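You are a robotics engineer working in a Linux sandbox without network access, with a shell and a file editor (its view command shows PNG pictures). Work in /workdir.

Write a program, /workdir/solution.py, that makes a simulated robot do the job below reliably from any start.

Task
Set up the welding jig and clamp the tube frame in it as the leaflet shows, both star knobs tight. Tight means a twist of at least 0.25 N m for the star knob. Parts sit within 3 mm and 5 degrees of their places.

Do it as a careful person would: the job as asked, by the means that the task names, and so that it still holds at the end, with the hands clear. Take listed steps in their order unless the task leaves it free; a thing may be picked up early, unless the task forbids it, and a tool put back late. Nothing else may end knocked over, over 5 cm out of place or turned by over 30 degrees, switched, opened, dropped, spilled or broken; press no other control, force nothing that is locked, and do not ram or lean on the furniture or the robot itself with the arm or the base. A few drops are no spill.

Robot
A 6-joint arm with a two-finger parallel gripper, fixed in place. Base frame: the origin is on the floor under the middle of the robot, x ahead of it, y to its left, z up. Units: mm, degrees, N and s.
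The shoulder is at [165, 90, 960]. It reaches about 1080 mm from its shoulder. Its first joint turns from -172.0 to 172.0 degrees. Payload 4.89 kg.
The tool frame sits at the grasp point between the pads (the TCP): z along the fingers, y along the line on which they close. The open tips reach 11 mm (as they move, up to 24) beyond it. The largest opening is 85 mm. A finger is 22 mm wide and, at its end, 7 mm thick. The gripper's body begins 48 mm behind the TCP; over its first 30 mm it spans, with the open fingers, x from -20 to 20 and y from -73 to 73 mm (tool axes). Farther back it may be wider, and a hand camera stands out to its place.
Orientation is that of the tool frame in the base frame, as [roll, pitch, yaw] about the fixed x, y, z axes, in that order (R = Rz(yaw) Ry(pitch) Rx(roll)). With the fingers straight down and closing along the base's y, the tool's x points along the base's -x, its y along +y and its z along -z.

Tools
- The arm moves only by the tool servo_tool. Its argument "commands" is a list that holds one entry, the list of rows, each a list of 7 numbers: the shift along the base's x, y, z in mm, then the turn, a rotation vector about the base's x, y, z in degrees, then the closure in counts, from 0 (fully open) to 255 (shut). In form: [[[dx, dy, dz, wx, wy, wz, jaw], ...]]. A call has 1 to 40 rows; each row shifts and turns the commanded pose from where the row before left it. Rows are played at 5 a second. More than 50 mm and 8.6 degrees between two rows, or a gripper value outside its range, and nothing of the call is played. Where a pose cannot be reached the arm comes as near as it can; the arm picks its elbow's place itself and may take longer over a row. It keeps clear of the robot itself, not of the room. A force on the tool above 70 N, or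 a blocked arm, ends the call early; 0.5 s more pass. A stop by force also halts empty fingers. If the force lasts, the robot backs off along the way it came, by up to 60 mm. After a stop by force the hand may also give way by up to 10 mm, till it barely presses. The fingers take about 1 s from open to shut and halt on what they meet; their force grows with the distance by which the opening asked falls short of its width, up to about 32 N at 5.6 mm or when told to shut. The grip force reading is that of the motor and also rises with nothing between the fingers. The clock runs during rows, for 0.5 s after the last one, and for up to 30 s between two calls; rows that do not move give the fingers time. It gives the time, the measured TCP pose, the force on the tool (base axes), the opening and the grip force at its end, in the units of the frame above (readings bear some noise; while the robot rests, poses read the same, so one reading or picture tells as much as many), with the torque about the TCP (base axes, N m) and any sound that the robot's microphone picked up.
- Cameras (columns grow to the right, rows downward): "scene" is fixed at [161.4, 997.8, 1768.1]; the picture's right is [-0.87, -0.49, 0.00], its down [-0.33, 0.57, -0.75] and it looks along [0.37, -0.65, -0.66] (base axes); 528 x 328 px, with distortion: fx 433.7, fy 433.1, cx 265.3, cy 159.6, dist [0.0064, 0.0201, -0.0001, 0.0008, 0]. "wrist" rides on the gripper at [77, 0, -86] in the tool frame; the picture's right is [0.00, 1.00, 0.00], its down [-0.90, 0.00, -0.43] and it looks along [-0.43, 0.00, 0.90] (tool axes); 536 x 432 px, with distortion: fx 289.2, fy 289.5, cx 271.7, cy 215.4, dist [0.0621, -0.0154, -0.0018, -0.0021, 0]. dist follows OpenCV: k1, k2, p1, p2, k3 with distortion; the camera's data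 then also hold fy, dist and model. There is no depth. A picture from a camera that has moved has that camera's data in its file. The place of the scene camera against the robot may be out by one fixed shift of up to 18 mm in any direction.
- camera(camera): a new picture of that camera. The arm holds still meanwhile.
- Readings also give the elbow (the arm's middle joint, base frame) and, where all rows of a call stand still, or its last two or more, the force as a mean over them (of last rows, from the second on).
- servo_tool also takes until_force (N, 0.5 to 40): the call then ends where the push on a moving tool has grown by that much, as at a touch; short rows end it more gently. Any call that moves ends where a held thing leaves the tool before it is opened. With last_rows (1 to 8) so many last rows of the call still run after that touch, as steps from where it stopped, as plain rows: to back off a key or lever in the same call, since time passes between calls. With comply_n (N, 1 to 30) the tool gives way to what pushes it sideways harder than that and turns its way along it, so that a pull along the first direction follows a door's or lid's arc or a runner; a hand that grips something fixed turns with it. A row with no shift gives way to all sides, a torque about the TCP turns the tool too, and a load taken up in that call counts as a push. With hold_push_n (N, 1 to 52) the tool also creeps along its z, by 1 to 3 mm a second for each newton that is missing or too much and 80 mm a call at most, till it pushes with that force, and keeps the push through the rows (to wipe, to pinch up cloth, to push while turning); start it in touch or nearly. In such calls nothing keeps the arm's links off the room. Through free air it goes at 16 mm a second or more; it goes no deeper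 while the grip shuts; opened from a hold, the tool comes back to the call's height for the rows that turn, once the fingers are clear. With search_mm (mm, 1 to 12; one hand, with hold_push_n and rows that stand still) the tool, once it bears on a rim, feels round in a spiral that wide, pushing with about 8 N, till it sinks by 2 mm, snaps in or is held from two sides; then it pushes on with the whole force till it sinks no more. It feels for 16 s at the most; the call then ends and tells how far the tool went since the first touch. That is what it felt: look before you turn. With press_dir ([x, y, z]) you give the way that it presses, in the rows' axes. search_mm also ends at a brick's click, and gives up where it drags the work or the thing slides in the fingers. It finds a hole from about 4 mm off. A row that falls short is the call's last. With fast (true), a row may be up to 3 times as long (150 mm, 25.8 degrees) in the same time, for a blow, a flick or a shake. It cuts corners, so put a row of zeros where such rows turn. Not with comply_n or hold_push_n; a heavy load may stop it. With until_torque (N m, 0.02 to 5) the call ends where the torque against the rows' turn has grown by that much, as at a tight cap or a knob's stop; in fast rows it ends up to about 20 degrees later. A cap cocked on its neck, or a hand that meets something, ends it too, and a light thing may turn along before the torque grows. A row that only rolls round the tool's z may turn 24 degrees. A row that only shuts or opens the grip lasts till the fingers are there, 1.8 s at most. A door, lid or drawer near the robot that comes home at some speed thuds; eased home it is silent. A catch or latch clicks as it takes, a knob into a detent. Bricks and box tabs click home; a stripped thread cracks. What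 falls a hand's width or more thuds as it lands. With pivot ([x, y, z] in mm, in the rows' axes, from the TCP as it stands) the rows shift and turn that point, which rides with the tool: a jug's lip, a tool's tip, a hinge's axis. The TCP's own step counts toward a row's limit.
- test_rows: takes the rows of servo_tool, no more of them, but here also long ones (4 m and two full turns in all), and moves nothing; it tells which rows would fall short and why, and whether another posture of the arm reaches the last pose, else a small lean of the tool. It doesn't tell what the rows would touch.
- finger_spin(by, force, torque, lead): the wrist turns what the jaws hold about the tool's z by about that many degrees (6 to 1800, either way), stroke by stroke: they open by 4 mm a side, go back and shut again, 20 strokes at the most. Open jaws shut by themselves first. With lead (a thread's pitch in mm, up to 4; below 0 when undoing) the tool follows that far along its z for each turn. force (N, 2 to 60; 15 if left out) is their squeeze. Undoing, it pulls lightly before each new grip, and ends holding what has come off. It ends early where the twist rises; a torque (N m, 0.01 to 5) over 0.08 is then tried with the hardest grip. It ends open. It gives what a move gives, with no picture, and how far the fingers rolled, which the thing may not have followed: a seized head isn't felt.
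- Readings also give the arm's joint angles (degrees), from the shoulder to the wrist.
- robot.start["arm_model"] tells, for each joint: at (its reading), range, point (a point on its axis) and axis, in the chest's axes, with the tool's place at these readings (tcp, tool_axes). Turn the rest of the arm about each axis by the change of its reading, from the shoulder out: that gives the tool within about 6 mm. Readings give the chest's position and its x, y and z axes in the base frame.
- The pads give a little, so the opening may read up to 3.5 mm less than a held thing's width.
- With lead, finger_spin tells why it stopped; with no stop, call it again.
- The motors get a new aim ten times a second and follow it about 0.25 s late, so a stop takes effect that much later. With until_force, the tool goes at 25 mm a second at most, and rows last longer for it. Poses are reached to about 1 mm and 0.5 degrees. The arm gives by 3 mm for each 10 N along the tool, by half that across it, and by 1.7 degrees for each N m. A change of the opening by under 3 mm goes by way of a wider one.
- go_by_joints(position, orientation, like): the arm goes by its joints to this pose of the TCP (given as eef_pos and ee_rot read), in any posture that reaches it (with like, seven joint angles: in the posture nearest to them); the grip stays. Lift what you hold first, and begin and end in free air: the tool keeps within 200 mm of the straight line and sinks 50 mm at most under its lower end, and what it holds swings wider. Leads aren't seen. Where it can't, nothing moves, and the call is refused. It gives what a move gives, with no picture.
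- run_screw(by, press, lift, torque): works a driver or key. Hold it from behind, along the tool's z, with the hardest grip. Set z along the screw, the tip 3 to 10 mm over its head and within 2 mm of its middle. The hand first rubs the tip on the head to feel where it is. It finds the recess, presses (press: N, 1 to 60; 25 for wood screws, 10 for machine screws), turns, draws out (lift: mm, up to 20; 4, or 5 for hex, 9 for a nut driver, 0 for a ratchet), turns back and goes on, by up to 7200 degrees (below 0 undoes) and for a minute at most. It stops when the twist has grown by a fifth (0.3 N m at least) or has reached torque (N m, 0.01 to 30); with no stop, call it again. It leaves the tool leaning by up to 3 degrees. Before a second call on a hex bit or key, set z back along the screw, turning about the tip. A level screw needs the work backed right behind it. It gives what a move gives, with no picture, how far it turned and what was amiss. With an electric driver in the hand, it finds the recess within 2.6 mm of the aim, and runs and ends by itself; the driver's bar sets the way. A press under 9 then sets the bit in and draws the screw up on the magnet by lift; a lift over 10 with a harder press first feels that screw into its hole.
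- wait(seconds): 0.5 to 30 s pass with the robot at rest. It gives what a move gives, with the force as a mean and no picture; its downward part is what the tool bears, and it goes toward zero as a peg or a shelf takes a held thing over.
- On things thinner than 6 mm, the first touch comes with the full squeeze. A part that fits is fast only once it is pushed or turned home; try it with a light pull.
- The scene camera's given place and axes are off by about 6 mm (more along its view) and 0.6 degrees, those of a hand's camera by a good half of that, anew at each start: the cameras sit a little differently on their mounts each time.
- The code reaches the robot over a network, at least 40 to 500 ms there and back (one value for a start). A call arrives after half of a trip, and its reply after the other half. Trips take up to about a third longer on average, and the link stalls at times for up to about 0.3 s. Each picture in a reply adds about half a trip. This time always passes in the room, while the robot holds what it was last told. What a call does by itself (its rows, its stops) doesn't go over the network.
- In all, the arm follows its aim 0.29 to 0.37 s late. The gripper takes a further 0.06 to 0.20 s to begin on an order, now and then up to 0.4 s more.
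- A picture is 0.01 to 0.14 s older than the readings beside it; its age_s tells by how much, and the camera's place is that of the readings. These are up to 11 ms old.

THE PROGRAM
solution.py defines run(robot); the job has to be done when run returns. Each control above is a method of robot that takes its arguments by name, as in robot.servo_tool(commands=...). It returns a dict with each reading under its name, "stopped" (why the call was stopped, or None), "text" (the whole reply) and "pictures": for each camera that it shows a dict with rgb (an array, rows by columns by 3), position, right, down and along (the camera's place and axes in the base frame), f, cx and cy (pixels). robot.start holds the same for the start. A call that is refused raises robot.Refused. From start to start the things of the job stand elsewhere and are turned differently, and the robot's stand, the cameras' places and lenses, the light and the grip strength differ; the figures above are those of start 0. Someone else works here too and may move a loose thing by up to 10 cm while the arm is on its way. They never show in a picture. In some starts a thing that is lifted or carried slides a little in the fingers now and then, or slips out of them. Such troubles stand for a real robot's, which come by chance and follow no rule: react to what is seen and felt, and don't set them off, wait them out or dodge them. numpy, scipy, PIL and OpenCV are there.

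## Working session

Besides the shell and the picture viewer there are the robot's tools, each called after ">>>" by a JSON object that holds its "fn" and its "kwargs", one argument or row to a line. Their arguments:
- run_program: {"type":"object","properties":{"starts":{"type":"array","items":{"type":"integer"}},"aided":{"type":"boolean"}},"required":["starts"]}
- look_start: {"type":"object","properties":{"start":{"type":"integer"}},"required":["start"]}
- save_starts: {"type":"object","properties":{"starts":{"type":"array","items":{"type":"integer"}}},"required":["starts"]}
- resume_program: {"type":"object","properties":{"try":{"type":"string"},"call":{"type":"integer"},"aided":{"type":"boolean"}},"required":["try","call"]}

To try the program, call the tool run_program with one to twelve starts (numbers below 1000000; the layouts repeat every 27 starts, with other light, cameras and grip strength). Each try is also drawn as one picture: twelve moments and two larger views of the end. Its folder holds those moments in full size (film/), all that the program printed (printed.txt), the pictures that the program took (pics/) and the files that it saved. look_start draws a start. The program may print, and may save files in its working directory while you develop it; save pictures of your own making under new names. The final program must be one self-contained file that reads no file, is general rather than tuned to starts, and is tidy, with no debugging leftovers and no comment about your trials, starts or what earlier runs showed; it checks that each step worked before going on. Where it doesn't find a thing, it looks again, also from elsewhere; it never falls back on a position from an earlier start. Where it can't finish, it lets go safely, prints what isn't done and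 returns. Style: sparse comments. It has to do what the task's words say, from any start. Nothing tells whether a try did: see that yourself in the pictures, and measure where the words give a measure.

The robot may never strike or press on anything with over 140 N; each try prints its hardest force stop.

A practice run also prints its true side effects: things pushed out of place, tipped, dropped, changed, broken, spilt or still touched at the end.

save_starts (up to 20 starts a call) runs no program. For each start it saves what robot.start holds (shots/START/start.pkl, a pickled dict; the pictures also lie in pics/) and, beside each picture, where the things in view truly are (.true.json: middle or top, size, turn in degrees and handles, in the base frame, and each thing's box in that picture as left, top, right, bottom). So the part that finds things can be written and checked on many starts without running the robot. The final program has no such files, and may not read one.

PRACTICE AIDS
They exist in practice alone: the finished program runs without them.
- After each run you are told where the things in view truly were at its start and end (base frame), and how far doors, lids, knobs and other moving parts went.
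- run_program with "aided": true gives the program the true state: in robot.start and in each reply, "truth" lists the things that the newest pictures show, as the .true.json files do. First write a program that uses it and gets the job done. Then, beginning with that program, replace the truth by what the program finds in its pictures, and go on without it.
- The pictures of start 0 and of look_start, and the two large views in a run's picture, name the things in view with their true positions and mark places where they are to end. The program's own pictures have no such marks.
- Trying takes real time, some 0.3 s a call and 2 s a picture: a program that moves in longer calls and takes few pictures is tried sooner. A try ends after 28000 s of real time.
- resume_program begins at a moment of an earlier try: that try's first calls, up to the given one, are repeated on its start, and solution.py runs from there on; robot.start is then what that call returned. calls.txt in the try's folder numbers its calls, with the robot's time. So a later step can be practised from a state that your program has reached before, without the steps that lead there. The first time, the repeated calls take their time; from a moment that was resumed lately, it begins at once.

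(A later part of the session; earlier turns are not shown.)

```bash
cd /workdir && ls && wc -l src/*.py && python summ.py 016 | head -150
```

```text
build.py
data
dev.py
devtail.py
ed.py
exp_survey.py
explib.py
exptail.py
geo.py
par.sh
pics
runs
sheet.py
shots
solution.py
src
start0
summ.py
t1.py
t10.py
t11.py
t12.py
t13.py
t14.py
t15.py
t16.py
t17.py
t18.py
t19.py
t2.py
t20.py
t21.py
t22.py
t23.py
t24.py
t25.py
t26.py
t27.py
t28.py
t29.py
t3.py
t30.py
t31.py
t32.py
t33.py
t34.py
t35.py
t36.py
t37.py
t4.py
t5.py
t6.py
t7.py
t8.py
t9.py
tmp
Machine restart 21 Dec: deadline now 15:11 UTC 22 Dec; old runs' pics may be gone
survey data now in data/010_start{4,5,7,12,13,17,21,22} (t6.py tests finder on them); calibration design with corner targets gives yaw <0.07deg
job code: src/o_survey.py, p_job.py, z_run.py; 'python build.py dev [RUN CALL]' adds devtail.py recorder (log.txt, rec.pkl); plain 'python build.py' = clean
Context 3 (21 Dec 19:00): batch 012 run; todo: drop recovery (tube on side, touching parts), choose() blockers, knob lost by confirm, lying locator, checks, give-up, final check
ed.py: sub(file,a,b), between(file,a,b,new) for edits in src. INJECT='{"stop pin":(chance,most,far_mm)}' python build.py dev -> test drops. t16 job()/topview, t18 planner test, t20 close looks, t21 seat_on_jig
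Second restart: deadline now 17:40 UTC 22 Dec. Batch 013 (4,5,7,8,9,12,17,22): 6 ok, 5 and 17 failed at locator
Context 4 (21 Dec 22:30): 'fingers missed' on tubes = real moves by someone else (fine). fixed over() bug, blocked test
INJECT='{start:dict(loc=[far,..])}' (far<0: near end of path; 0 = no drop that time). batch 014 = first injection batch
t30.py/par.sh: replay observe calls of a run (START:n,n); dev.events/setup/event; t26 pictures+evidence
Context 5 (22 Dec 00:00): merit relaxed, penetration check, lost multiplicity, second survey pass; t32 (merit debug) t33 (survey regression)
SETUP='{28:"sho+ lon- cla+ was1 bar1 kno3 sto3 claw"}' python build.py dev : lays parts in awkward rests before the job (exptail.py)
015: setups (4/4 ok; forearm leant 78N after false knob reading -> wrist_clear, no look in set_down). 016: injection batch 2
  230 src/a_base.py
  110 src/b_plate.py
  195 src/c_kinds.py
  364 src/d_find.py
  107 src/e_bench.py
   42 src/f_match.py
  159 src/m_arm.py
  263 src/n_plan.py
   80 src/o_survey.py
  217 src/p_job.py
  176 src/q_job.py
   15 src/z_run.py
 1958 total
016_start23 found 20 40INJECT done 46INJECT stop pin 49!injected drop 52+stop pin@[954,-155,753]ax[-0,0.44,0]q1.00 58+stop pin@[954,-156,753]ax[-0.91,0.42,0]q1.00 86INJECT stop pin 89!injected drop 92+stop pin@[679,-151,778]q0.58 98+stop pin@[680,-151,798]q0.78 168shift stop pin 189+stop pin@[870,397,753]ax[-0.51,0.86,0]q1.00 189shift stop pin 202low2 211+stop pin@[619,251,766]q1.00 243+long tube@[746,230,753]q0.96 243!fingers missed long tube n n n n 385INJECT locating pin 388!injected drop 391+locating pin@[775,-45,782]ax[0.75,-0.65,-0.12]q0.57 397+locating pin@[775,-45,782]ax[0.75,-0.65,-0.12]q0.68 413shift locating pin 433+locating pin@[720,251,750]ax[0.86,-0,-0.12]q0.99 433shift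 locating pin 455+locating pin@[701,231,773]q1.00 468loc-2 550bri15>0 617INJECT star knob 620!injected drop 623+star knob@[776,33,785]ax[0,0,-1]q0.65 629+star knob@[776,33,785]ax[-0,0,-1]q0.62 652drag star knob 666+star knob@[780,24,785]ax[0,0,-1]q0.61 666drag star knob 678+star knob@[785,33,785]ax[0.05,-0.04,-1]~q0.67 678drag star knob 690+star knob@[779,31,785]ax[0.07,-0.12,-0.99]~q0.66 690drag star knob 698!arm stopped on its way: fell short 698drag star knob 706!arm stopped on its way: fell short 706drag star knob 714!arm stopped on its way: fell short 714drag star knob 722!arm stopped on its way: fell short 722drag star knob 730!arm stopped on its way: fell short 730drag star knob 738!arm stopped on its way: fell short 738drag star knob 746!arm stopped on its way: fell short 746drag star knob 754!arm stopped on its way: fell short 754drag star knob 762!arm stopped on its way: fell short 

016_start24 found 20 39INJECT done 52sto-2 71sto-2 90sto17>-2 111sto-2 165INJECT long tube 168!injected drop 171+long tube@[751,188,785]q0.65 177+long tube@[751,188,783]~q0.83 177shift long tube 200+long tube@[838,290,753]q0.97 n n n 301!row 7: held thing 304+short tube@[775,575,753]q0.98 310+short tube@[775,574,753]q0.98 n 366loc-2 445INJECT bridge clamp 448!injected drop 451+bridge clamp@[787,-233,746]q0.98 457+bridge clamp@[787,-234,746]q0.98 501INJECT washer 504!injected drop 518+washer@[847,-222,745]q0.92 524+washer@[847,-222,745]q0.91 END[] 

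016_start25 found 20 43INJECT done n n 231INJECT short tube 234!injected drop 237+short tube@[833,385,752]q0.98 243+short tube@[833,386,752]q0.99 n n 328loc-2 356INJECT hinge barrel 360!injected drop 363+hinge barrel@[732,-74,783]q1.00 369+hinge barrel@[732,-74,783]q1.00 401!row 12: held thin 404+hinge barrel@[559,-245,751]q0.52 410+hinge barrel@[552,-246,751]ax[-0.24,0.97,0]q0.78 410shift hinge barrel 433+hinge barrel@[699,229,751]q1.00 479bri14>0 564INJECT star knob 567!injected drop 571+star knob@[789,39,788]ax[0.68,0.57,0.47]q0.53 577+star knob@[795,40,784]ax[-0.63,0.61,0.48]~q0.45 598drag star knob 611+star knob@[778,32,785]q0.69 611drag star knob 623+star knob@[792,32,787]ax[0.01,0.61,0.79]~q0.49 623drag star knob 640+star knob@[782,31,785]q0.71 640drag star knob 653+star knob@[782,31,785]q0.70 653drag star knob 665+star knob@[779,35,788]ax[-0.27,0.76,0.59]~q0.71 665drag star knob 678+star knob@[786,31,785]~q0.72 678drag star knob 691+star knob@[778,48,785]q0.71 691drag star knob 704+star knob@[790,32,785]q0.65 704!no star knob can be gripped 704drag star knob 717+star knob@[778,48,785]q0.71 717drag star knob 731+star knob@[790,32,785]q0.68 731drag star knob 744+star knob@[781,47,785]q0.70 744drag star knob 758+star knob@[779,38,785]q0.74 758drag star knob 770+star knob@[793,35,785]q0.67 770drag star knob 784+star knob@[777,36,785]q0.71 784drag star knob 796+star knob@[793,36,785]q0.67 796drag star knob 810+star knob@[777,33,785]q0.71 810!no star knob can be gripped 810drag star knob 822+star knob@[788,40,788]ax[0.45,0.76,0.47]q0.64 822drag star knob 830!arm stopped on its way: fell short 830drag star knob 838!arm stopped on its way: fell short 838drag star knob 846!arm stopped on its way: fell short 846drag star knob 854!arm stopped on its way: fell short 854drag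 star knob 

016_start26 found 20 38INJECT done 67sto-2 86sto-2 104sto-2 141sto-2 n n n 189reject long tube 195+long tube@[597,83,784]q0.74 195!long tube does not sit in its place n n 270sho2 n n n 339INJECT locating pin 342!injected drop 345+locating pin@[636,266,782]ax[-0.99,0.08,-0.12]~q0.46 351+locating pin@[585,137,782]ax[0.52,-0.85,-0.12]q0.68 370shift locating pin 372!there is no room to grip locating pin 372drag locating pin 384+locating pin@[586,125,781]ax[0,-0.85,-0.17]~q0.75 384shift locating pin 405+locating pin@[640,360,750]ax[0.99,0,-0.12]q0.98 405shift locating pin 429+locating pin@[500,360,773]q0.99 434INJECT locating pin 437!injected drop 440+locating pin@[532,134,805]q0.74 446+locating pin@[532,134,805]q0.72 514INJECT bridge clamp 517!injected drop 520+bridge clamp@[555,124,803]q0.95 526+bridge clamp@[555,124,803]q0.95,locating pin@[487,280,750]ax[0.99,0.11,-0.12]q0.85 541bri14>-0 576INJECT washer 579!injected drop 582+washer@[595,80,777]q0.86 588+washer@[595,80,777]q0.87 606drag washer 618+washer@[574,90,776]~q0.93 618shift washer 637+washer@[660,-180,745]q0.92 688reject star knob 688unscrew star knob 693!star knob does not sit in its place 697low-5 706+star knob@[660,-180,753]q0.96 END[] 

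016_start31 found 20 38INJECT claw 57+bridge clamp@[790,257,746]q0.95 57INJECT done 88sto-2 106sto-2 136sto-2 154sto17>-4 n n n n n 277reject short tube 283+short tube@[654,324,783]~q0.85 283!short tube does not sit in its place 283shift short tube 306+short tube@[660,558,752]q0.99 n 354sho14 n n 420loc-2 n n 496drag bridge clamp 508+bridge clamp@[817,257,746]q0.98 n n n 577reject short tube 583+short tube@[652,324,783]~q0.86 583!short tube does not sit in its place 583shift short tube 607+short tube@[739,-80,752]q0.97 n n n 669INJECT star knob 672!injected drop 675+star knob@[579,537,753]ax[0,-0,-1]q1.00 681+star knob@[578,537,753]ax[0,-0,-1]q1.00 681shift star knob 699+star knob@[679,-201,753]q0.98 704INJECT star knob 707!injected drop 710+star knob@[696,-218,756]ax[-0,-0.73,0.47]q0.95 716+star knob@[696,-218,756]ax[-0.52,-0.72,0.47]q0.96 716shift star knob 736+star knob@[680,-121,753]q0.98 756shift star knob 782+star knob@[681,-79,758]ax[0.04,1,0]q0.83 782shift star knob 800+star knob@[680,-201,753]q0.98 END[] 

016_start32 found 20 41INJECT show 60+short tube@[920,-113,752]ax[0.99,0.15,0]q1.00 60INJECT done 70INJECT stop pin 73!injected drop 76+stop pin@[823,25,784]ax[1,-0.08,0]q0.70 82+stop pin@[823,25,784]ax[1,-0.08,0]q0.81 181sto18>-2 188shift stop pin 208+stop pin@[634,248,752]ax[0,1,0]q0.99 208shift stop pin 221+stop pin@[634,249,752]ax[0,1,0]q0.99 221!fingers missed stop pin 221shift stop pin 244+stop pin@[760,349,766]q1.00 n 316+long tube@[898,254,752]q0.99 316!fingers missed long tube n n 387shift short tube 412+short tube@[735,255,752]q0.99 n 473shift locating pin 497+locating pin@[699,249,750]ax[0.01,-0.99,-0.12]q0.97 497shift locating pin 523+locating pin@[699,228,773]q1.00 548INJECT hinge barrel 551!injected drop 555+hinge barrel@[893,-3,751]~q0.52 561+hinge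 barrel@[896,-2,751]ax[0.46,-0.89,0]q0.67 582shift hinge barrel 584!hinge barrel is no longer where it was 586+hinge barrel@[893,-3,751]q0.52 592+hinge barrel@[895,-2,751]ax[-0.45,0.89,0]q0.64 592shift hinge barrel 594+hinge barrel@[892,-4,751]q0.50 600+hinge barrel@[895,-2,751]ax[-0.44,0,0]q0.67 600!hinge barrel is no longer where it was 600shift hinge barrel 621+hinge barrel@[707,228,751]ax[-0,-1,0]q0.79 621shift hinge barrel 647+hinge barrel@[700,229,751]q1.00 693bri14>0 803shift star knob 826+star knob@[720,227,753]q0.98 END[] 

016_start33 found 20 44INJECT done n 219INJECT long tube 222!injected drop 226+long tube@[601,-166,784]q0.60 232+long tube@[601,-167,784]q0.65 n n n 361INJECT locating pin 364!injected drop 368+locating pin@[642,-544,773]q0.69 370+locating pin@[643,-545,773]q0.74 404loc-2 469bri14>-0 508INJECT washer 511!injected drop 515+washer@[608,-215,777]q0.89 521+washer@[609,-214,784]ax[-0.78,-0.58,0.23]~q0.60 521shift washer 534low4 543+washer@[469,-486,752]ax[-0,0.87,0]q0.91 561was16>0 568shift washer 595+washer@[466,-478,745]q0.91 629nudge bridge clamp END[] 

016_start34 found 20 40INJECT done 91sto18>-2 132shift stop pin 153+stop pin@[749,312,752]ax[-0,0.87,0]q0.99 153shift stop pin 165low2 174+stop pin@[749,312,766]q1.00 209+long tube@[341,685,752]q0.96 209!fingers missed long tube n n n 317INJECT short tube 320!injected drop 323+short tube@[565,541,752]ax[-0,-0.98,0]q0.78 329+short tube@[567,533,768]ax[-0.08,-0.99,-0.08]~q0.74,hinge barrel@[530,542,751]q0.59 329shift short tube 339!row 9: held thing 342+short tube@[596,525,752]q0.56 348+short tube@[603,524,756]ax[0.11,-0.85,0.52]~q0.76 348shift short tube 372+short tube@[243,638,752]q0.95 387sho14 n n 432!row 8: held thing 435+locating pin@[898,292,773]q1.00 439+locating pin@[898,292,773]q0.92 459+locating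 pin@[898,293,773]q0.94 475+locating pin@[898,292,773]q0.73 495+locating pin@[898,293,773]q0.99 508loc21>0 527+locating pin@[905,310,749]ax[0.49,0.86,-0.12]q0.50 547+locating pin@[898,293,773]q0.95 563+locating pin@[898,292,773]q0.72 583+locating pin@[898,293,773]q0.91 583!no locating pin is to be seen 585+locating pin@[898,293,773]q1.00 589+locating pin@[898,293,773]q0.93 609+locating pin@[897,292,773]q0.71 625+locating pin@[898,292,773]q0.73 645+locating pin@[898,293,773]q0.94 677+locating pin@[898,293,773]q0.91 693+locating pin@[897,292,773]q0.68 713+locating pin@[897,293,773]q0.99 713!no locating pin is to be seen 

016_start35 found 20 38INJECT lonw 53+long tube@[795,186,752]q0.99 53!fingers missed long tube 53SETUP FAILED lonw the fingers missed the long tube 53INJECT done 157sto-2 n n n n n n 347loc-2 376INJECT hinge barrel 379!injected drop 382+long tube@[697,-65,784]q0.91,hinge barrel@[785,-46,783]q0.57 388+hinge barrel@[785,-47,783]ax[-0.98,0.21,0]q0.65 406shift hinge barrel 424+hinge barrel@[699,189,751]q1.00 n n n 467reject long tube 473!long tube does not sit in its place 473drag long tube 486+long tube@[808,-160,806]ax[0.99,-0.07,-0.11]~q0.58 486shift long tube 490+long tube@[760,-274,752]q0.97 496!long tube is no longer where it was 498+short tube@[794,-272,784]q0.87 508+long tube@[813,-76,807]ax[-1,0.07,0.06]~q0.54 514+long tube@[687,-68,809]ax[-0.99,-0.11,0]q0.54 514shift long tube 516+locating pin@[627,38,750]ax[-0.06,0.99,-0.12]q0.86 530+long tube@[807,-129,810]~q0.50 530!fingers missed long tube 530shift long tube 547+long tube@[686,-57,809]ax[-0.99,-0.11,0]q0.53 547!fingers missed long tube 547shift long tube 564+long tube@[682,-71,809]ax[-0.99,-0.11,0]q0.50 564!fingers missed long tube 564shift long tube 580+long tube@[814,-51,808]ax[0.99,-0.11,-0.03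]~q0.57 580!fingers missed long tube 580shift long tube 596+long tube@[687,-49,809]ax[-0.98,-0.11,0.16]~q0.58 596!fingers missed long tube 596shift long tube 612+long tube@[800,-137,818]ax[0.98,-0.18,-0]~q0.54 612!fingers missed long tube 612shift long tube 616!long tube is no longer where it was 

016_start36 found 20 38INJECT done 51sto-2 75INJECT stop pin 78!injected drop 81+stop pin@[774,-152,798]q0.58 87+stop pin@[774,-152,798]q0.79 104sto-2 114INJECT stop pin 117!injected drop 120+stop pin@[704,-308,752]ax[0.97,0.26,0]q0.94 126+stop pin@[704,-308,752]ax[0.96,0.26,0]q0.98 158shift stop pin 180+stop pin@[642,340,752]ax[-0,-1,0]q0.99 180shift stop pin 201+stop pin@[639,340,766]q1.00 n n n n 388loc-2 443INJECT bridge clamp 446!injected drop 449+bridge clamp@[683,-560,752]ax[0.79,0.61,0]q0.94 455+bridge clamp@[685,-561,767]ax[-0,-0.59,-0.13]~q0.94 455shift bridge clamp 475+bridge clamp@[756,223,746]q0.98 490bri14>-0 569INJECT star knob 572!injected drop 575+star knob@[779,-20,787]ax[-0.19,-0.86,0.47]~q0.56 581+star knob@[776,-15,787]ax[0.78,0.34,0.52]~q0.67 581shift star knob 604+star knob@[720,179,753]q1.00 625drag star knob 637+star knob@[795,-11,790]ax[-0.38,0.92,0]q0.45 637drag star knob 650+star knob@[776,-15,786]ax[0.79,0.24,0.56]~q0.70 650drag star knob 662+star knob@[796,-12,790]ax[-0.31,0.95,0]q0.50 662drag star knob 674+star knob@[778,-15,787]ax[0,0.21,0.56]~q0.68 674drag star knob 682!arm stopped on its way: fell short 682drag star knob 690!arm stopped on its way: fell short 690drag star knob 698!arm stopped on its way: fell short 698drag star knob 706!arm stopped on its way: fell short 706drag star knob 714!arm stopped on its way: fell short 714drag star knob 722!arm stopped on its way: fell short 722drag star knob 730!arm stopped on its way: fell short 730drag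 star knob 738!arm stopped on its way: fell short 738drag star knob 746!arm stopped on its way: fell short 

016_start38 found 20 39INJECT done 134sto-2 n n 232INJECT short tube 235!injected drop 238+short tube@[652,345,752]q0.98 244+short tube@[652,345,752]q0.94 n n 351INJECT locating pin 354!injected drop 357+locating pin@[813,-340,750]ax[0.64,-0.76,-0.12]q1.00 363+locating pin@[813,-339,750]ax[0.63,-0.76,-0.12]q0.93 363shift locating pin 384+locating pin@[700,201,750]ax[-0.01,-0.99,-0.12]q0.96 384shift locating pin 407+locating pin@[700,180,773]q0.97 488bri14>-0 495shift bridge clamp 515+bridge clamp@[779,180,746]q0.98 532bri15>0 565INJECT washer 568!injected drop 572+washer@[692,-125,819]ax[-1,0.06,0]q0.61 588+washer@[784,-161,784]ax[-0.91,-0.41,0]q0.64 594+washer@[781,-166,787]ax[-0,-1,-0.01]~q0.53 594drag washer 594!washer is out of fingers' reach 594drag washer 594drag washer 594drag washer 594drag washer 594drag washer 594drag washer 594drag washer 

016_start39 found 20 38INJECT done 91sto-2 128sto-2 163INJECT long tube 166!injected drop 169+long tube@[784,347,752]q0.99 175+long tube@[784,346,752]q0.98 n 207+locating pin@[820,228,750]ax[0.98,-0.18,-0.12]q0.86 n n n 323loc-2 373INJECT hinge barrel 376!injected drop 379+hinge barrel@[972,-129,751]q1.00 385+hinge barrel@[973,-129,751]q1.00 408shift bridge clamp 431+bridge clamp@[871,-291,746]q0.97 451shift bridge clamp 472+bridge clamp@[889,-270,746]q0.98 565shift star knob 586+star knob@[770,330,753]q1.00 591INJECT star knob 594!injected drop 597+star knob@[692,334,753]ax[0,-0,-1]q0.92 604+star knob@[693,333,753]ax[0,-0,-1]q1.00 604shift star knob 628+star knob@[770,429,758]ax[-0,0.87,0]q0.84 628shift star knob 650+star knob@[771,329,753]q0.99 END[] 
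```

```bash
cd /workdir && cat src/m_arm.py src/n_plan.py
```

```text
class Arm:
    """Moves the tool, keeps track of its pose and takes pictures."""

    ROLL_LIMIT = 168.0

    def __init__(self, robot):
        self.robot = robot
        self.mount = np.zeros(6)
        self.bias = np.zeros(3)
        self.jaw = 0.0
        self.note(robot.start)
        self.aim = self.pose
        model = robot.start["arm_model"]
        base, shoulder, _, elbow, wrist1, wrist2, wrist3 = np.array(model["point"], float)
        side, along = np.array(model["axis"][1], float), np.array(model["tool_axes"][2], float)
        span = lambda v: np.linalg.norm(v - side * (v @ side))
        self.base = base + robot.start["chest position"]
        self.links = span(elbow - shoulder), span(wrist1 - elbow)
        self.side_offset = (wrist2 - base) @ side
        self.hand_length = (model["tcp"] - wrist2) @ along
        self.wrist_length = np.linalg.norm(wrist3 - wrist2 - along * ((wrist3 - wrist2) @ along))

    def note(self, reply):
        self.reply = reply
        self.pose = Pose(np.array(reply["eef_pos"], float) + self.bias,
                         Rotation.from_euler("xyz", reply["ee_rot"], degrees=True).as_matrix())
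        self.opening = float(reply["opening"])
        return reply

    def call(self, control, **arguments):
        try:
            return getattr(self.robot, control)(**arguments)
        except self.robot.Refused as refusal:
            raise Trouble(f"the robot refused a call: {refusal}") from refusal

    def wait(self, seconds):
        self.note(self.call("wait", seconds=seconds))

    def rebase(self, shift):
        """Makes the pose readings agree with the camera's."""
        self.bias = self.bias + shift
        self.pose, self.aim = self.pose.moved(shift), self.aim.moved(shift)

    def wrist(self, p, along):
        """For a tool at p pointing along: the fifth joint's axis, the wrist's place from the shoulder, the side axis."""
        centre = p - self.hand_length * along - self.base
        radius = max(np.hypot(*centre[:2]), self.side_offset + 1)
        side = level(heading(centre) - np.degrees(np.arcsin(self.side_offset / radius)) + 90)
        axis = unit(cross(along, side))
        return axis, centre - self.wrist_length * axis - self.side_offset * side, side

    def joints(self, pose):
        """The middles of the two wrist joints that hang beside the hand at this pose."""
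        _, wrist, side = self.wrist(pose.p, pose.R[:, 2])
        return self.base + wrist + np.outer((0, self.side_offset), side)

    def roll(self, pose):
        """The last joint's angle at this pose."""
        axis = self.wrist(pose.p, pose.R[:, 2])[0]
        return np.degrees(np.arctan2(axis @ pose.R[:, 1], -axis @ pose.R[:, 0]))

    def stretch(self, pose):
        """The share of its full length to which the arm is stretched at this pose."""
        return np.linalg.norm(self.wrist(pose.p, pose.R[:, 2])[1]) / sum(self.links)

    def reaches(self, pose, limit=0.99):
        _, wrist, side = self.wrist(pose.p, pose.R[:, 2])
        outward = cross(side, UP) @ wrist
        return (self.stretch(pose) < limit and outward > 220 and abs(side @ pose.R[:, 2]) < 0.85
                and abs(self.roll(pose)) < self.ROLL_LIMIT)

    def path(self, start, goal, step=45.0, swing=8.0):
        """Poses from start to goal: straight in space, with the last joint turning evenly within its range."""
        rolls = self.roll(start), self.roll(goal)

        def at(t):
            p = start.p + t * (goal.p - start.p)
            along = unit((1 - t) * start.R[:, 2] + t * goal.R[:, 2])
            x = turn(along, rolls[0] + t * (rolls[1] - rolls[0])) @ -self.wrist(p, along)[0]
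            return Pose(p, np.c_[x, cross(along, x), along])

        probes = [at(t) for t in np.linspace(0, 1, 9)]
        angle = 8 * max(np.linalg.norm(turn_between(a.R, b.R)) for a, b in zip(probes, probes[1:]))
        count = int(max(np.linalg.norm(goal.p - start.p) / step, angle / swing)) + 1
        return [at((i + 1) / count) for i in range(count)]

    def play(self, poses, rest=0, **options):
        """Runs through these poses; returns why the arm stopped early, or None."""
        poses = list(poses) + [poses[-1]] * rest
        for first in range(0, len(poses), 40):
            chunk = poses[first:first + 40]
            rows = [np.r_[b.p - a.p, turn_between(a.R, b.R), self.jaw].tolist()
                    for a, b in zip([self.aim] + chunk, chunk)]
            reply = self.note(self.call("servo_tool", commands=[rows], **options))
            if not reply["stopped"] and not options and np.linalg.norm(self.pose.p - chunk[-1].p) > 3:
                self.wait(1.0)
            if reply["stopped"] or np.linalg.norm(self.pose.p - chunk[-1].p) > 6:
                self.aim = self.pose
                return reply["stopped"] or "fell short"
            half_turn = Rotation.from_rotvec(turn_between(chunk[-1].R, self.pose.R) / 2, degrees=True)
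            self.aim = Pose((chunk[-1].p + self.pose.p) / 2, half_turn.as_matrix() @ chunk[-1].R)
        return None

    def route(self, goals, step=45.0):
        poses = [self.aim]
        for goal in goals:
            poses += self.path(poses[-1], goal, step)
        return poses[1:]

    def move(self, *goals, step=45.0, **options):
        return self.play(self.route(goals, step), **options)

    def go(self, *goals, step=45.0):
        """A move through free air, which has to arrive."""
        why = self.move(*goals, step=step)
        if why == "fell short":
            why = self.move(goals[-1], step=step)
        if why:
            raise Trouble(f"the arm stopped on its way: {why}")

    def settle(self, goal, within=0.3):
        """Corrects the small error that a move leaves."""
        for _ in range(4):
            error = goal.p - self.pose.p
            if np.hypot(*error[:2]) < within and abs(error[2]) < 2 and np.linalg.norm(turn_between(goal.R, self.pose.R)) < 0.3:
                break
            self.aim = self.pose
            self.move(goal, rest=1)
        self.aim = self.pose

    def set_opening(self, width):
        self.jaw = float(np.clip((85.2 - width) / 0.337, 0, 255))

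    def fingers(self, width):
        """Opens or shuts the fingers with the arm at rest."""
        self.set_opening(width)
        self.note(self.call("servo_tool", commands=[[[0.0] * 6 + [self.jaw]] * 2]))

    def spin(self, degrees, **options):
        """Turns what the fingers hold along a thread; returns why that ended early, or None."""
        self.note(self.call("finger_spin", by=degrees, lead=float(np.sign(degrees)) * THREAD_PITCH, **options))
        self.aim = self.pose
        return self.reply["stopped"]

    def look(self):
        picture = self.call("camera", camera="wrist")["pictures"]["wrist"]
        return View(picture, self.mount, self.opening)

    def facing(self, point):
        return heading(np.asarray(point) - self.base)


def camera_pose(target, distance, yaw, pitch):
    """Tool pose that puts target a little above the picture's middle, seen at pitch degrees from straight down."""
    axes = tool_axes(yaw, pitch + 10 - CAMERA_LEAN)
    sight = level(yaw) * np.sin(np.radians(pitch)) - UP * np.cos(np.radians(pitch))
    return Pose(target - distance * sight - axes @ CAMERA_AT, axes)


# For each kind: the width between the pads, the height of the gripped spot, and how far the tips pass that spot.
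HOLDS = {STOP: (24.8, 38, 12), LOCATOR: (11.4, 56.5, 9.5), BARREL: (23, 15, 7), WASHER: (24, 6, 4.5), KNOB: (37, 20, 9),
         CLAMP: (25, 7, 5.5), LONG_TUBE: (25, 14, 10), SHORT_TUBE: (25, 14, 10)}
HAND_BACK = [box((20, 105), (-30, 30), (-140, -68)), lathe((46, -78), (46, -190)), lathe((75, -190), (75, -310))]
WRIST_ROOM = (90, 65)


@dataclass
class Grip:
    """A way to hold a part: the tool's pose in the part's frame, the part's axis that is pinched, and a cost."""
    tool: Pose
    across: np.ndarray
    width: float
    cost: float


def side_grips(kind, rough, shift, flip):
    """Grips on the part's sides, as it is mounted."""
    width, height, depth = HOLDS[kind]
    height, tip = 44 if kind is LOCATOR and rough else height, tip_reach(width)
    tips = box((-11, 11), (-width / 2 - 7, width / 2 + 7), (tip,))
    contact = box(shift + np.arange(-10, 11, 4) if kind.long else (0,), (0,), np.arange(kind.height, 2 * height - kind.height, -0.5))
    widest = (60 if kind.long else 180) if rough else 0 if kind is KNOB else 30
    for lean, side in itertools.product(np.arange(-widest, widest + 1, 7.5), (0, -8, 8, -16, 16) if kind.long and rough else (0,)):
        axes = tool_axes(flip, lean) @ turn(X, side)
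        deepest = Pose(np.array([shift, 0, height]) - axes[:, 2] * (tip - depth), axes)
        least = max(deepest(tips)[:, 2].min() - 0.9, -9) / axes[2, 2] if abs(lean) < 63 else 0
        for less in max(least, 0) + np.arange(0, depth + 3 * (abs(lean) > 117), 2.5):
            tool = deepest.moved(-less * axes[:, 2])
            x, _, z = tool.inverse()(contact).T
            overlap = np.sum((np.abs(x) < 9.5) & (z < tip - 2)) / 2
            if overlap >= 3.5:
                yield Grip(tool, Y, width, abs(shift) / (12 if kind.long else 8) + less / 3 + abs(side) / 2 + 3 / overlap)


def end_grips(kind, shift, flip):
    """Grips on the top and the underside of a part that lies on its side."""
    for lean, past, roll in itertools.product(np.arange(-45, 46, 15) if kind.long else (0,),
                                              (7, 3, -1, -4) if kind.height < 30 else (7, 3), (90, -90)):
        axes = turn(X, roll) @ tool_axes(flip, lean)
        tool = Pose(kind.middle + shift * X - axes[:, 2] * (tip_reach(kind.height) - past), axes)
        yield Grip(tool, UP, kind.height, 3 + kind.height / 15 + abs(shift) / 12 - past / 5)


@functools.cache
def grips(kind, rough):
    """Ways to hold this kind. Rough ones only serve to bring it nearer or to stand it up."""
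    shifts = np.arange(-1, 1.1, 1 / 3) * kind.high[0] * (0.7 if rough else 0.2) if kind.long else (0, -4, 4, -7, 7)
    ways = []
    for shift, flip in itertools.product(shifts, (0, 180) if kind.period == 360 else (0,)):
        ways += itertools.chain(side_grips(kind, rough, shift, flip), end_grips(kind, shift, flip) if rough else ())
    return ways


def tilts(ways, poses):
    """For each grip and each pose of the part, the fingers' angle from straight down; 180 where a pad would be under it."""
    ups = np.array([pose.R[2] for pose in poses]).T
    slant = np.abs([grip.across for grip in ways] @ ups)
    angles = np.degrees(np.arccos(np.clip([-grip.tool.R[:, 2] for grip in ways] @ ups, -1, 1)))
    return np.where(slant < slant.min(1, keepdims=True) + 0.1, angles, 180.0)


@functools.cache
def symmetries(kind, step=15):
    """Motions of the part that leave its shape in place."""
    spins = [turn(UP, yaw) for yaw in np.arange(0, 360, kind.period or step)]
    flips = [np.eye(3)] if kind in ONE_WAY_UP else [np.eye(3), turn(Y, 180)]
    return [Pose(kind.middle - flip @ spin @ kind.middle, flip @ spin) for flip in flips for spin in spins]


@functools.cache
def hand(opening):
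    return Kind("hand", None, hand_blocks(opening) + HAND_BACK, spacing=100.0)


@dataclass
class Plan:
    """Where the tool takes a part and where it leaves it."""
    grip: Grip
    pick: Pose
    put: Pose
    open_to_pick: float
    open_to_leave: float
    cost: float


class Planner:
    """Chooses grips and ways that keep the hand clear of everything else."""

    def __init__(self, arm, bench):
        self.arm, self.bench = arm, bench
        self.failed = []
        side = [box(np.arange(-300, 561, 30), (y,), np.arange(0, 300, 30)) for y in (-730, 730)]
        self.walls = bench.jig(np.vstack(side + [box((560,), np.arange(-720, 721, 30), np.arange(0, 500, 30))]))

    def obstacles(self, near, without=None):
        points = np.vstack([thing.cloud() for thing in self.bench.things() if thing is not without] + [self.walls])
        offset = points - near
        reach = np.where(offset[:, 2] < -40, 0, 150 + 1.5 * np.maximum(offset[:, 2], 0))
        return points[np.hypot(offset[:, 0], offset[:, 1]) < reach]

    def standoff(self, tool, back=75.0):
        """The pose from which the tool comes in along its fingers."""
        return tool.moved(-back * tool.R[:, 2])

    def wrist_clear(self, tool):
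        """Whether the forearm's end and the wrist keep off the bench and all that is on it."""
        bench, joints = self.bench, self.arm.joints(tool)
        things = bench.things() + [bench.top] if joints[0, 2] < bench.table + 200 else [bench.leaflet]
        return all(thing.gap(joint[None], room) >= room for joint, room in zip(joints, WRIST_ROOM) for thing in things)

    def stance(self, tool, width, points, play):
        """(cost, opening) of the hand at this pose, or None. play lists how much wider the fingers may open."""
        shut = Thing(hand(width), tool)
        if shut.bottom < self.bench.table + 0.6 or not self.arm.reaches(tool) or not self.arm.reaches(self.standoff(tool)):
            return None
        tight = shut.gap(points)
        if tight < 0.8 or any(np.linalg.norm(tool.p - bad.p) < 3 and np.abs(tool.R - bad.R).max() < 0.2 for bad in self.failed):
            return None
        if not self.wrist_clear(tool) or not self.wrist_clear(self.standoff(tool)):
            return None
        options = []
        for i, wider in enumerate(play):
            opened = Thing(hand(width + wider), tool)
            room = min(tight, opened.gap(points))
            if room > 0.8 and opened.bottom > self.bench.table + 0.3:
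                options.append((i + max(5 - room, 0) ** 2 / 3 + max(10 - room, 0) / 10, width + wider))
            if options and room > tight - 1:
                break
        if not options:
            return None
        cost, opening = min(options)
        return cost + max(self.arm.stretch(tool) - 0.96, 0) * 70, opening

    def best_stance(self, grip, poses, angles, points, play):
        """(cost, opening, tool pose) of the best way to have this grip on the part in one of these poses, or None."""
        tools = [(pose @ grip.tool, angle) for pose, angle in zip(poses, angles) if angle < 63]
        options = [(angle / 15 + (self.arm.roll(tool) / 130) ** 2, tool) for tool, angle in tools]
        best = None
        for cost, tool in sorted(options, key=lambda option: option[0]):
            if best and best[0] < cost + 0.3:
                break
            stance = self.stance(tool, grip.width, points, play)
            if stance and (best is None or cost + stance[0] < best[0]):
                best = cost + stance[0], stance[1], tool
        return best

    def plan(self, thing, goal, rough=False, limit=np.inf, ignore=None):
        """The best way to bring this thing to the goal pose in one grip, or None."""
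        kind, ways = thing.kind, grips(thing.kind, rough)
        spins = symmetries(STOP if kind is KNOB else kind)
        starts = [thing.pose @ s for s in (spins if rough else symmetries(kind))]
        ends = [goal @ s for s in spins]
        here, there = self.obstacles(thing.centre, ignore or thing), self.obstacles(goal.p, ignore or thing)
        first, last = tilts(ways, starts), tilts(ways, ends)
        least = [grip.cost for grip in ways] + (first.min(1) + last.min(1)) / 15
        least[np.maximum(first.min(1), last.min(1)) > 63] = np.inf
        best = None
        for i in np.argsort(least, kind="stable"):
            if least[i] >= (best.cost - 1.0 if best else limit):
                break
            pick = self.best_stance(ways[i], starts, first[i], here, (14, 10, 7))
            put = pick and self.best_stance(ways[i], ends, last[i], there, (8, 5))
            if put and (best is None or ways[i].cost + pick[0] + put[0] < best.cost):
                best = Plan(ways[i], pick[2], put[2], pick[1], put[1], ways[i].cost + pick[0] + put[0])
        return best

    def correction(self, thing, goal):
        """A plan for the small move from where the thing is to this pose, or None."""
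        plan = self.plan(thing, thing.pose)
        if plan:
            plan.put = goal @ thing.pose.inverse() @ plan.pick
        return plan

    def free_places(self, thing, rest, count):
        """Poses of the thing on the bench top in this rest, within easy reach and away from all else."""
        bench, kind = self.bench, thing.kind
        others = cKDTree(np.vstack([other.cloud()[:, :2] for other in bench.things() if other is not thing]))
        spots = bench.jig(box(np.arange(-130, 151, 20), np.arange(-560, 561, 20), (-PLATE_HEIGHT,)))
        spots = spots[[not any(solid.covers(spot) for solid in bench.solids) for spot in spots]]
        away = np.linalg.norm((spots - self.arm.base)[:, :2], axis=1)
        detour = np.linalg.norm(spots - thing.centre, axis=1)
        options = []
        for yaw in np.arange(0, 360, 30) if kind.long or abs(rest[2, 2]) < 0.9 else (0,):
            axes = turn(UP, yaw) @ rest
            points = spots[:, None] + (kind.core[:30] - kind.middle) @ axes.T
            on_bench = bench.jig.inverse()(points)[..., :2]
            to_edge = np.minimum(on_bench - BENCH_TOP.low[:2], BENCH_TOP.high[:2] - on_bench).min((1, 2))
            room = np.minimum(others.query(points[..., :2], distance_upper_bound=200)[0].min(1), to_edge / 2)
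            score = np.where(room > 25, np.minimum(room, 70) - np.abs(away - 630) / 6 - detour / 40, -np.inf)
            for _ in range(count):
                i = np.argmax(score)
                origin = spots[i] - axes @ kind.middle * [1, 1, 0] - UP * (kind.corners @ axes[2]).min()
                options += [(score[i], Pose(origin, axes))] * int(score[i] > -np.inf)
                score[np.linalg.norm(spots - spots[i], axis=1) < 90] = -np.inf
        return [pose for _, pose in sorted(options, key=lambda option: -option[0])]

    def cheapest(self, thing, places, limit=16):
        """Which of these places the thing is most easily brought to, or None."""
        best = None
        for place in places:
            plan = self.plan(thing, place, True, limit - 1)
            if plan and (best is None or plan.cost < limit):
                best, limit = place, min(plan.cost, limit)
        return best

    def stopover(self, thing, goal=None):
        """Where to put a thing so that it gets a step nearer to standing upright within reach of the goal, or None."""
        kind, table = thing.kind, self.bench.table
        usable = lambda place, end, rough, limit: self.plan(Thing(kind, place), end, rough, limit, ignore=thing)
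        stood_up = lambda place: Pose(np.r_[Thing(kind, place).centre[:2], table])
        upright = (place for place in self.free_places(thing, kind.rests[0], 4)[:12]
                   if not (goal and thing.upright) or usable(place, goal, False, 6))
        tipping = (place for angle in (32, -32) if kind.height < 26 and not thing.upright
                   for place in self.free_places(thing, turn(X, angle), 1))
        lying = (place for place in self.free_places(thing, kind.rests[1], 2)
                 if not (kind.long or thing.upright) and usable(place, stood_up(place), True, 14))
        return self.cheapest(thing, upright) or self.cheapest(thing, tipping) or self.cheapest(thing, lying)

    def parking(self, held, width):
        """A plan that leaves the load, as it is held now, on a free part of the bench top; or None."""
        grip = Grip(held.pose.inverse(), held.pose.R[1], width, 0.0)
        thing = Thing(held.kind, self.arm.pose @ held.pose)
        for rest in held.kind.rests:
            for place in self.free_places(thing, rest, 3):
                ends = [place @ s for s in symmetries(held.kind)]
                put = self.best_stance(grip, ends, tilts([grip], ends)[0], self.obstacles(place.p), (8, 5))
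                if put:
                    return Plan(grip, self.arm.pose, put[2], width, put[1], put[0])
        return None

    def raised(self, tool, held):
        """This pose lifted till hand and load pass over the parts, and drawn in where that is out of reach."""
        points = np.vstack([hand(30).corners] + (held.blocks() if held else []))
        tallest = max(thing.top for thing in self.bench.things() if thing is not self.bench.leaflet)
        lowest = min(tool(points)[:, 2].min(), self.arm.joints(tool)[0, 2] + 10 - WRIST_ROOM[0])
        tool = tool.moved(UP * max(tallest + 18 - lowest, 0))
        for _ in range(12):
            if not self.arm.reaches(tool):
                tool = tool.moved(-10 * level(self.arm.facing(tool.p)))
        return tool

    def way(self, goal, held=None):
        """Poses that lead to goal over the parts and past the leaflet. held is the load in the tool's frame."""
        start, end = self.raised(self.arm.aim, held), self.raised(goal, held)
        tall = np.vstack([self.bench.leaflet.cloud(), self.walls])
        detours = [[]]
        for pull in (60, 130, 200):
            back = -pull * self.bench.jig.R[:, 0]
            first, last = start.moved(back), end.moved(back)
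            detours += [[first], [last], [first, last]]

        def room(goals):
            poses = self.arm.route(goals)
            if not all(self.arm.reaches(pose, 0.998) for pose in poses):
                return -1.0
            return min(min(Thing(hand(85), pose).gap(tall, 25), Thing(held.kind, pose @ held.pose).gap(tall, 25) if held else 25)
                       for pose in poses)

        options = [[start] + detour + [end, goal] for detour in detours]
        enough = min(room([start]), 25.0) - 1
        return next((goals for goals in options if room(goals) > enough), None) or max(options, key=room)
```

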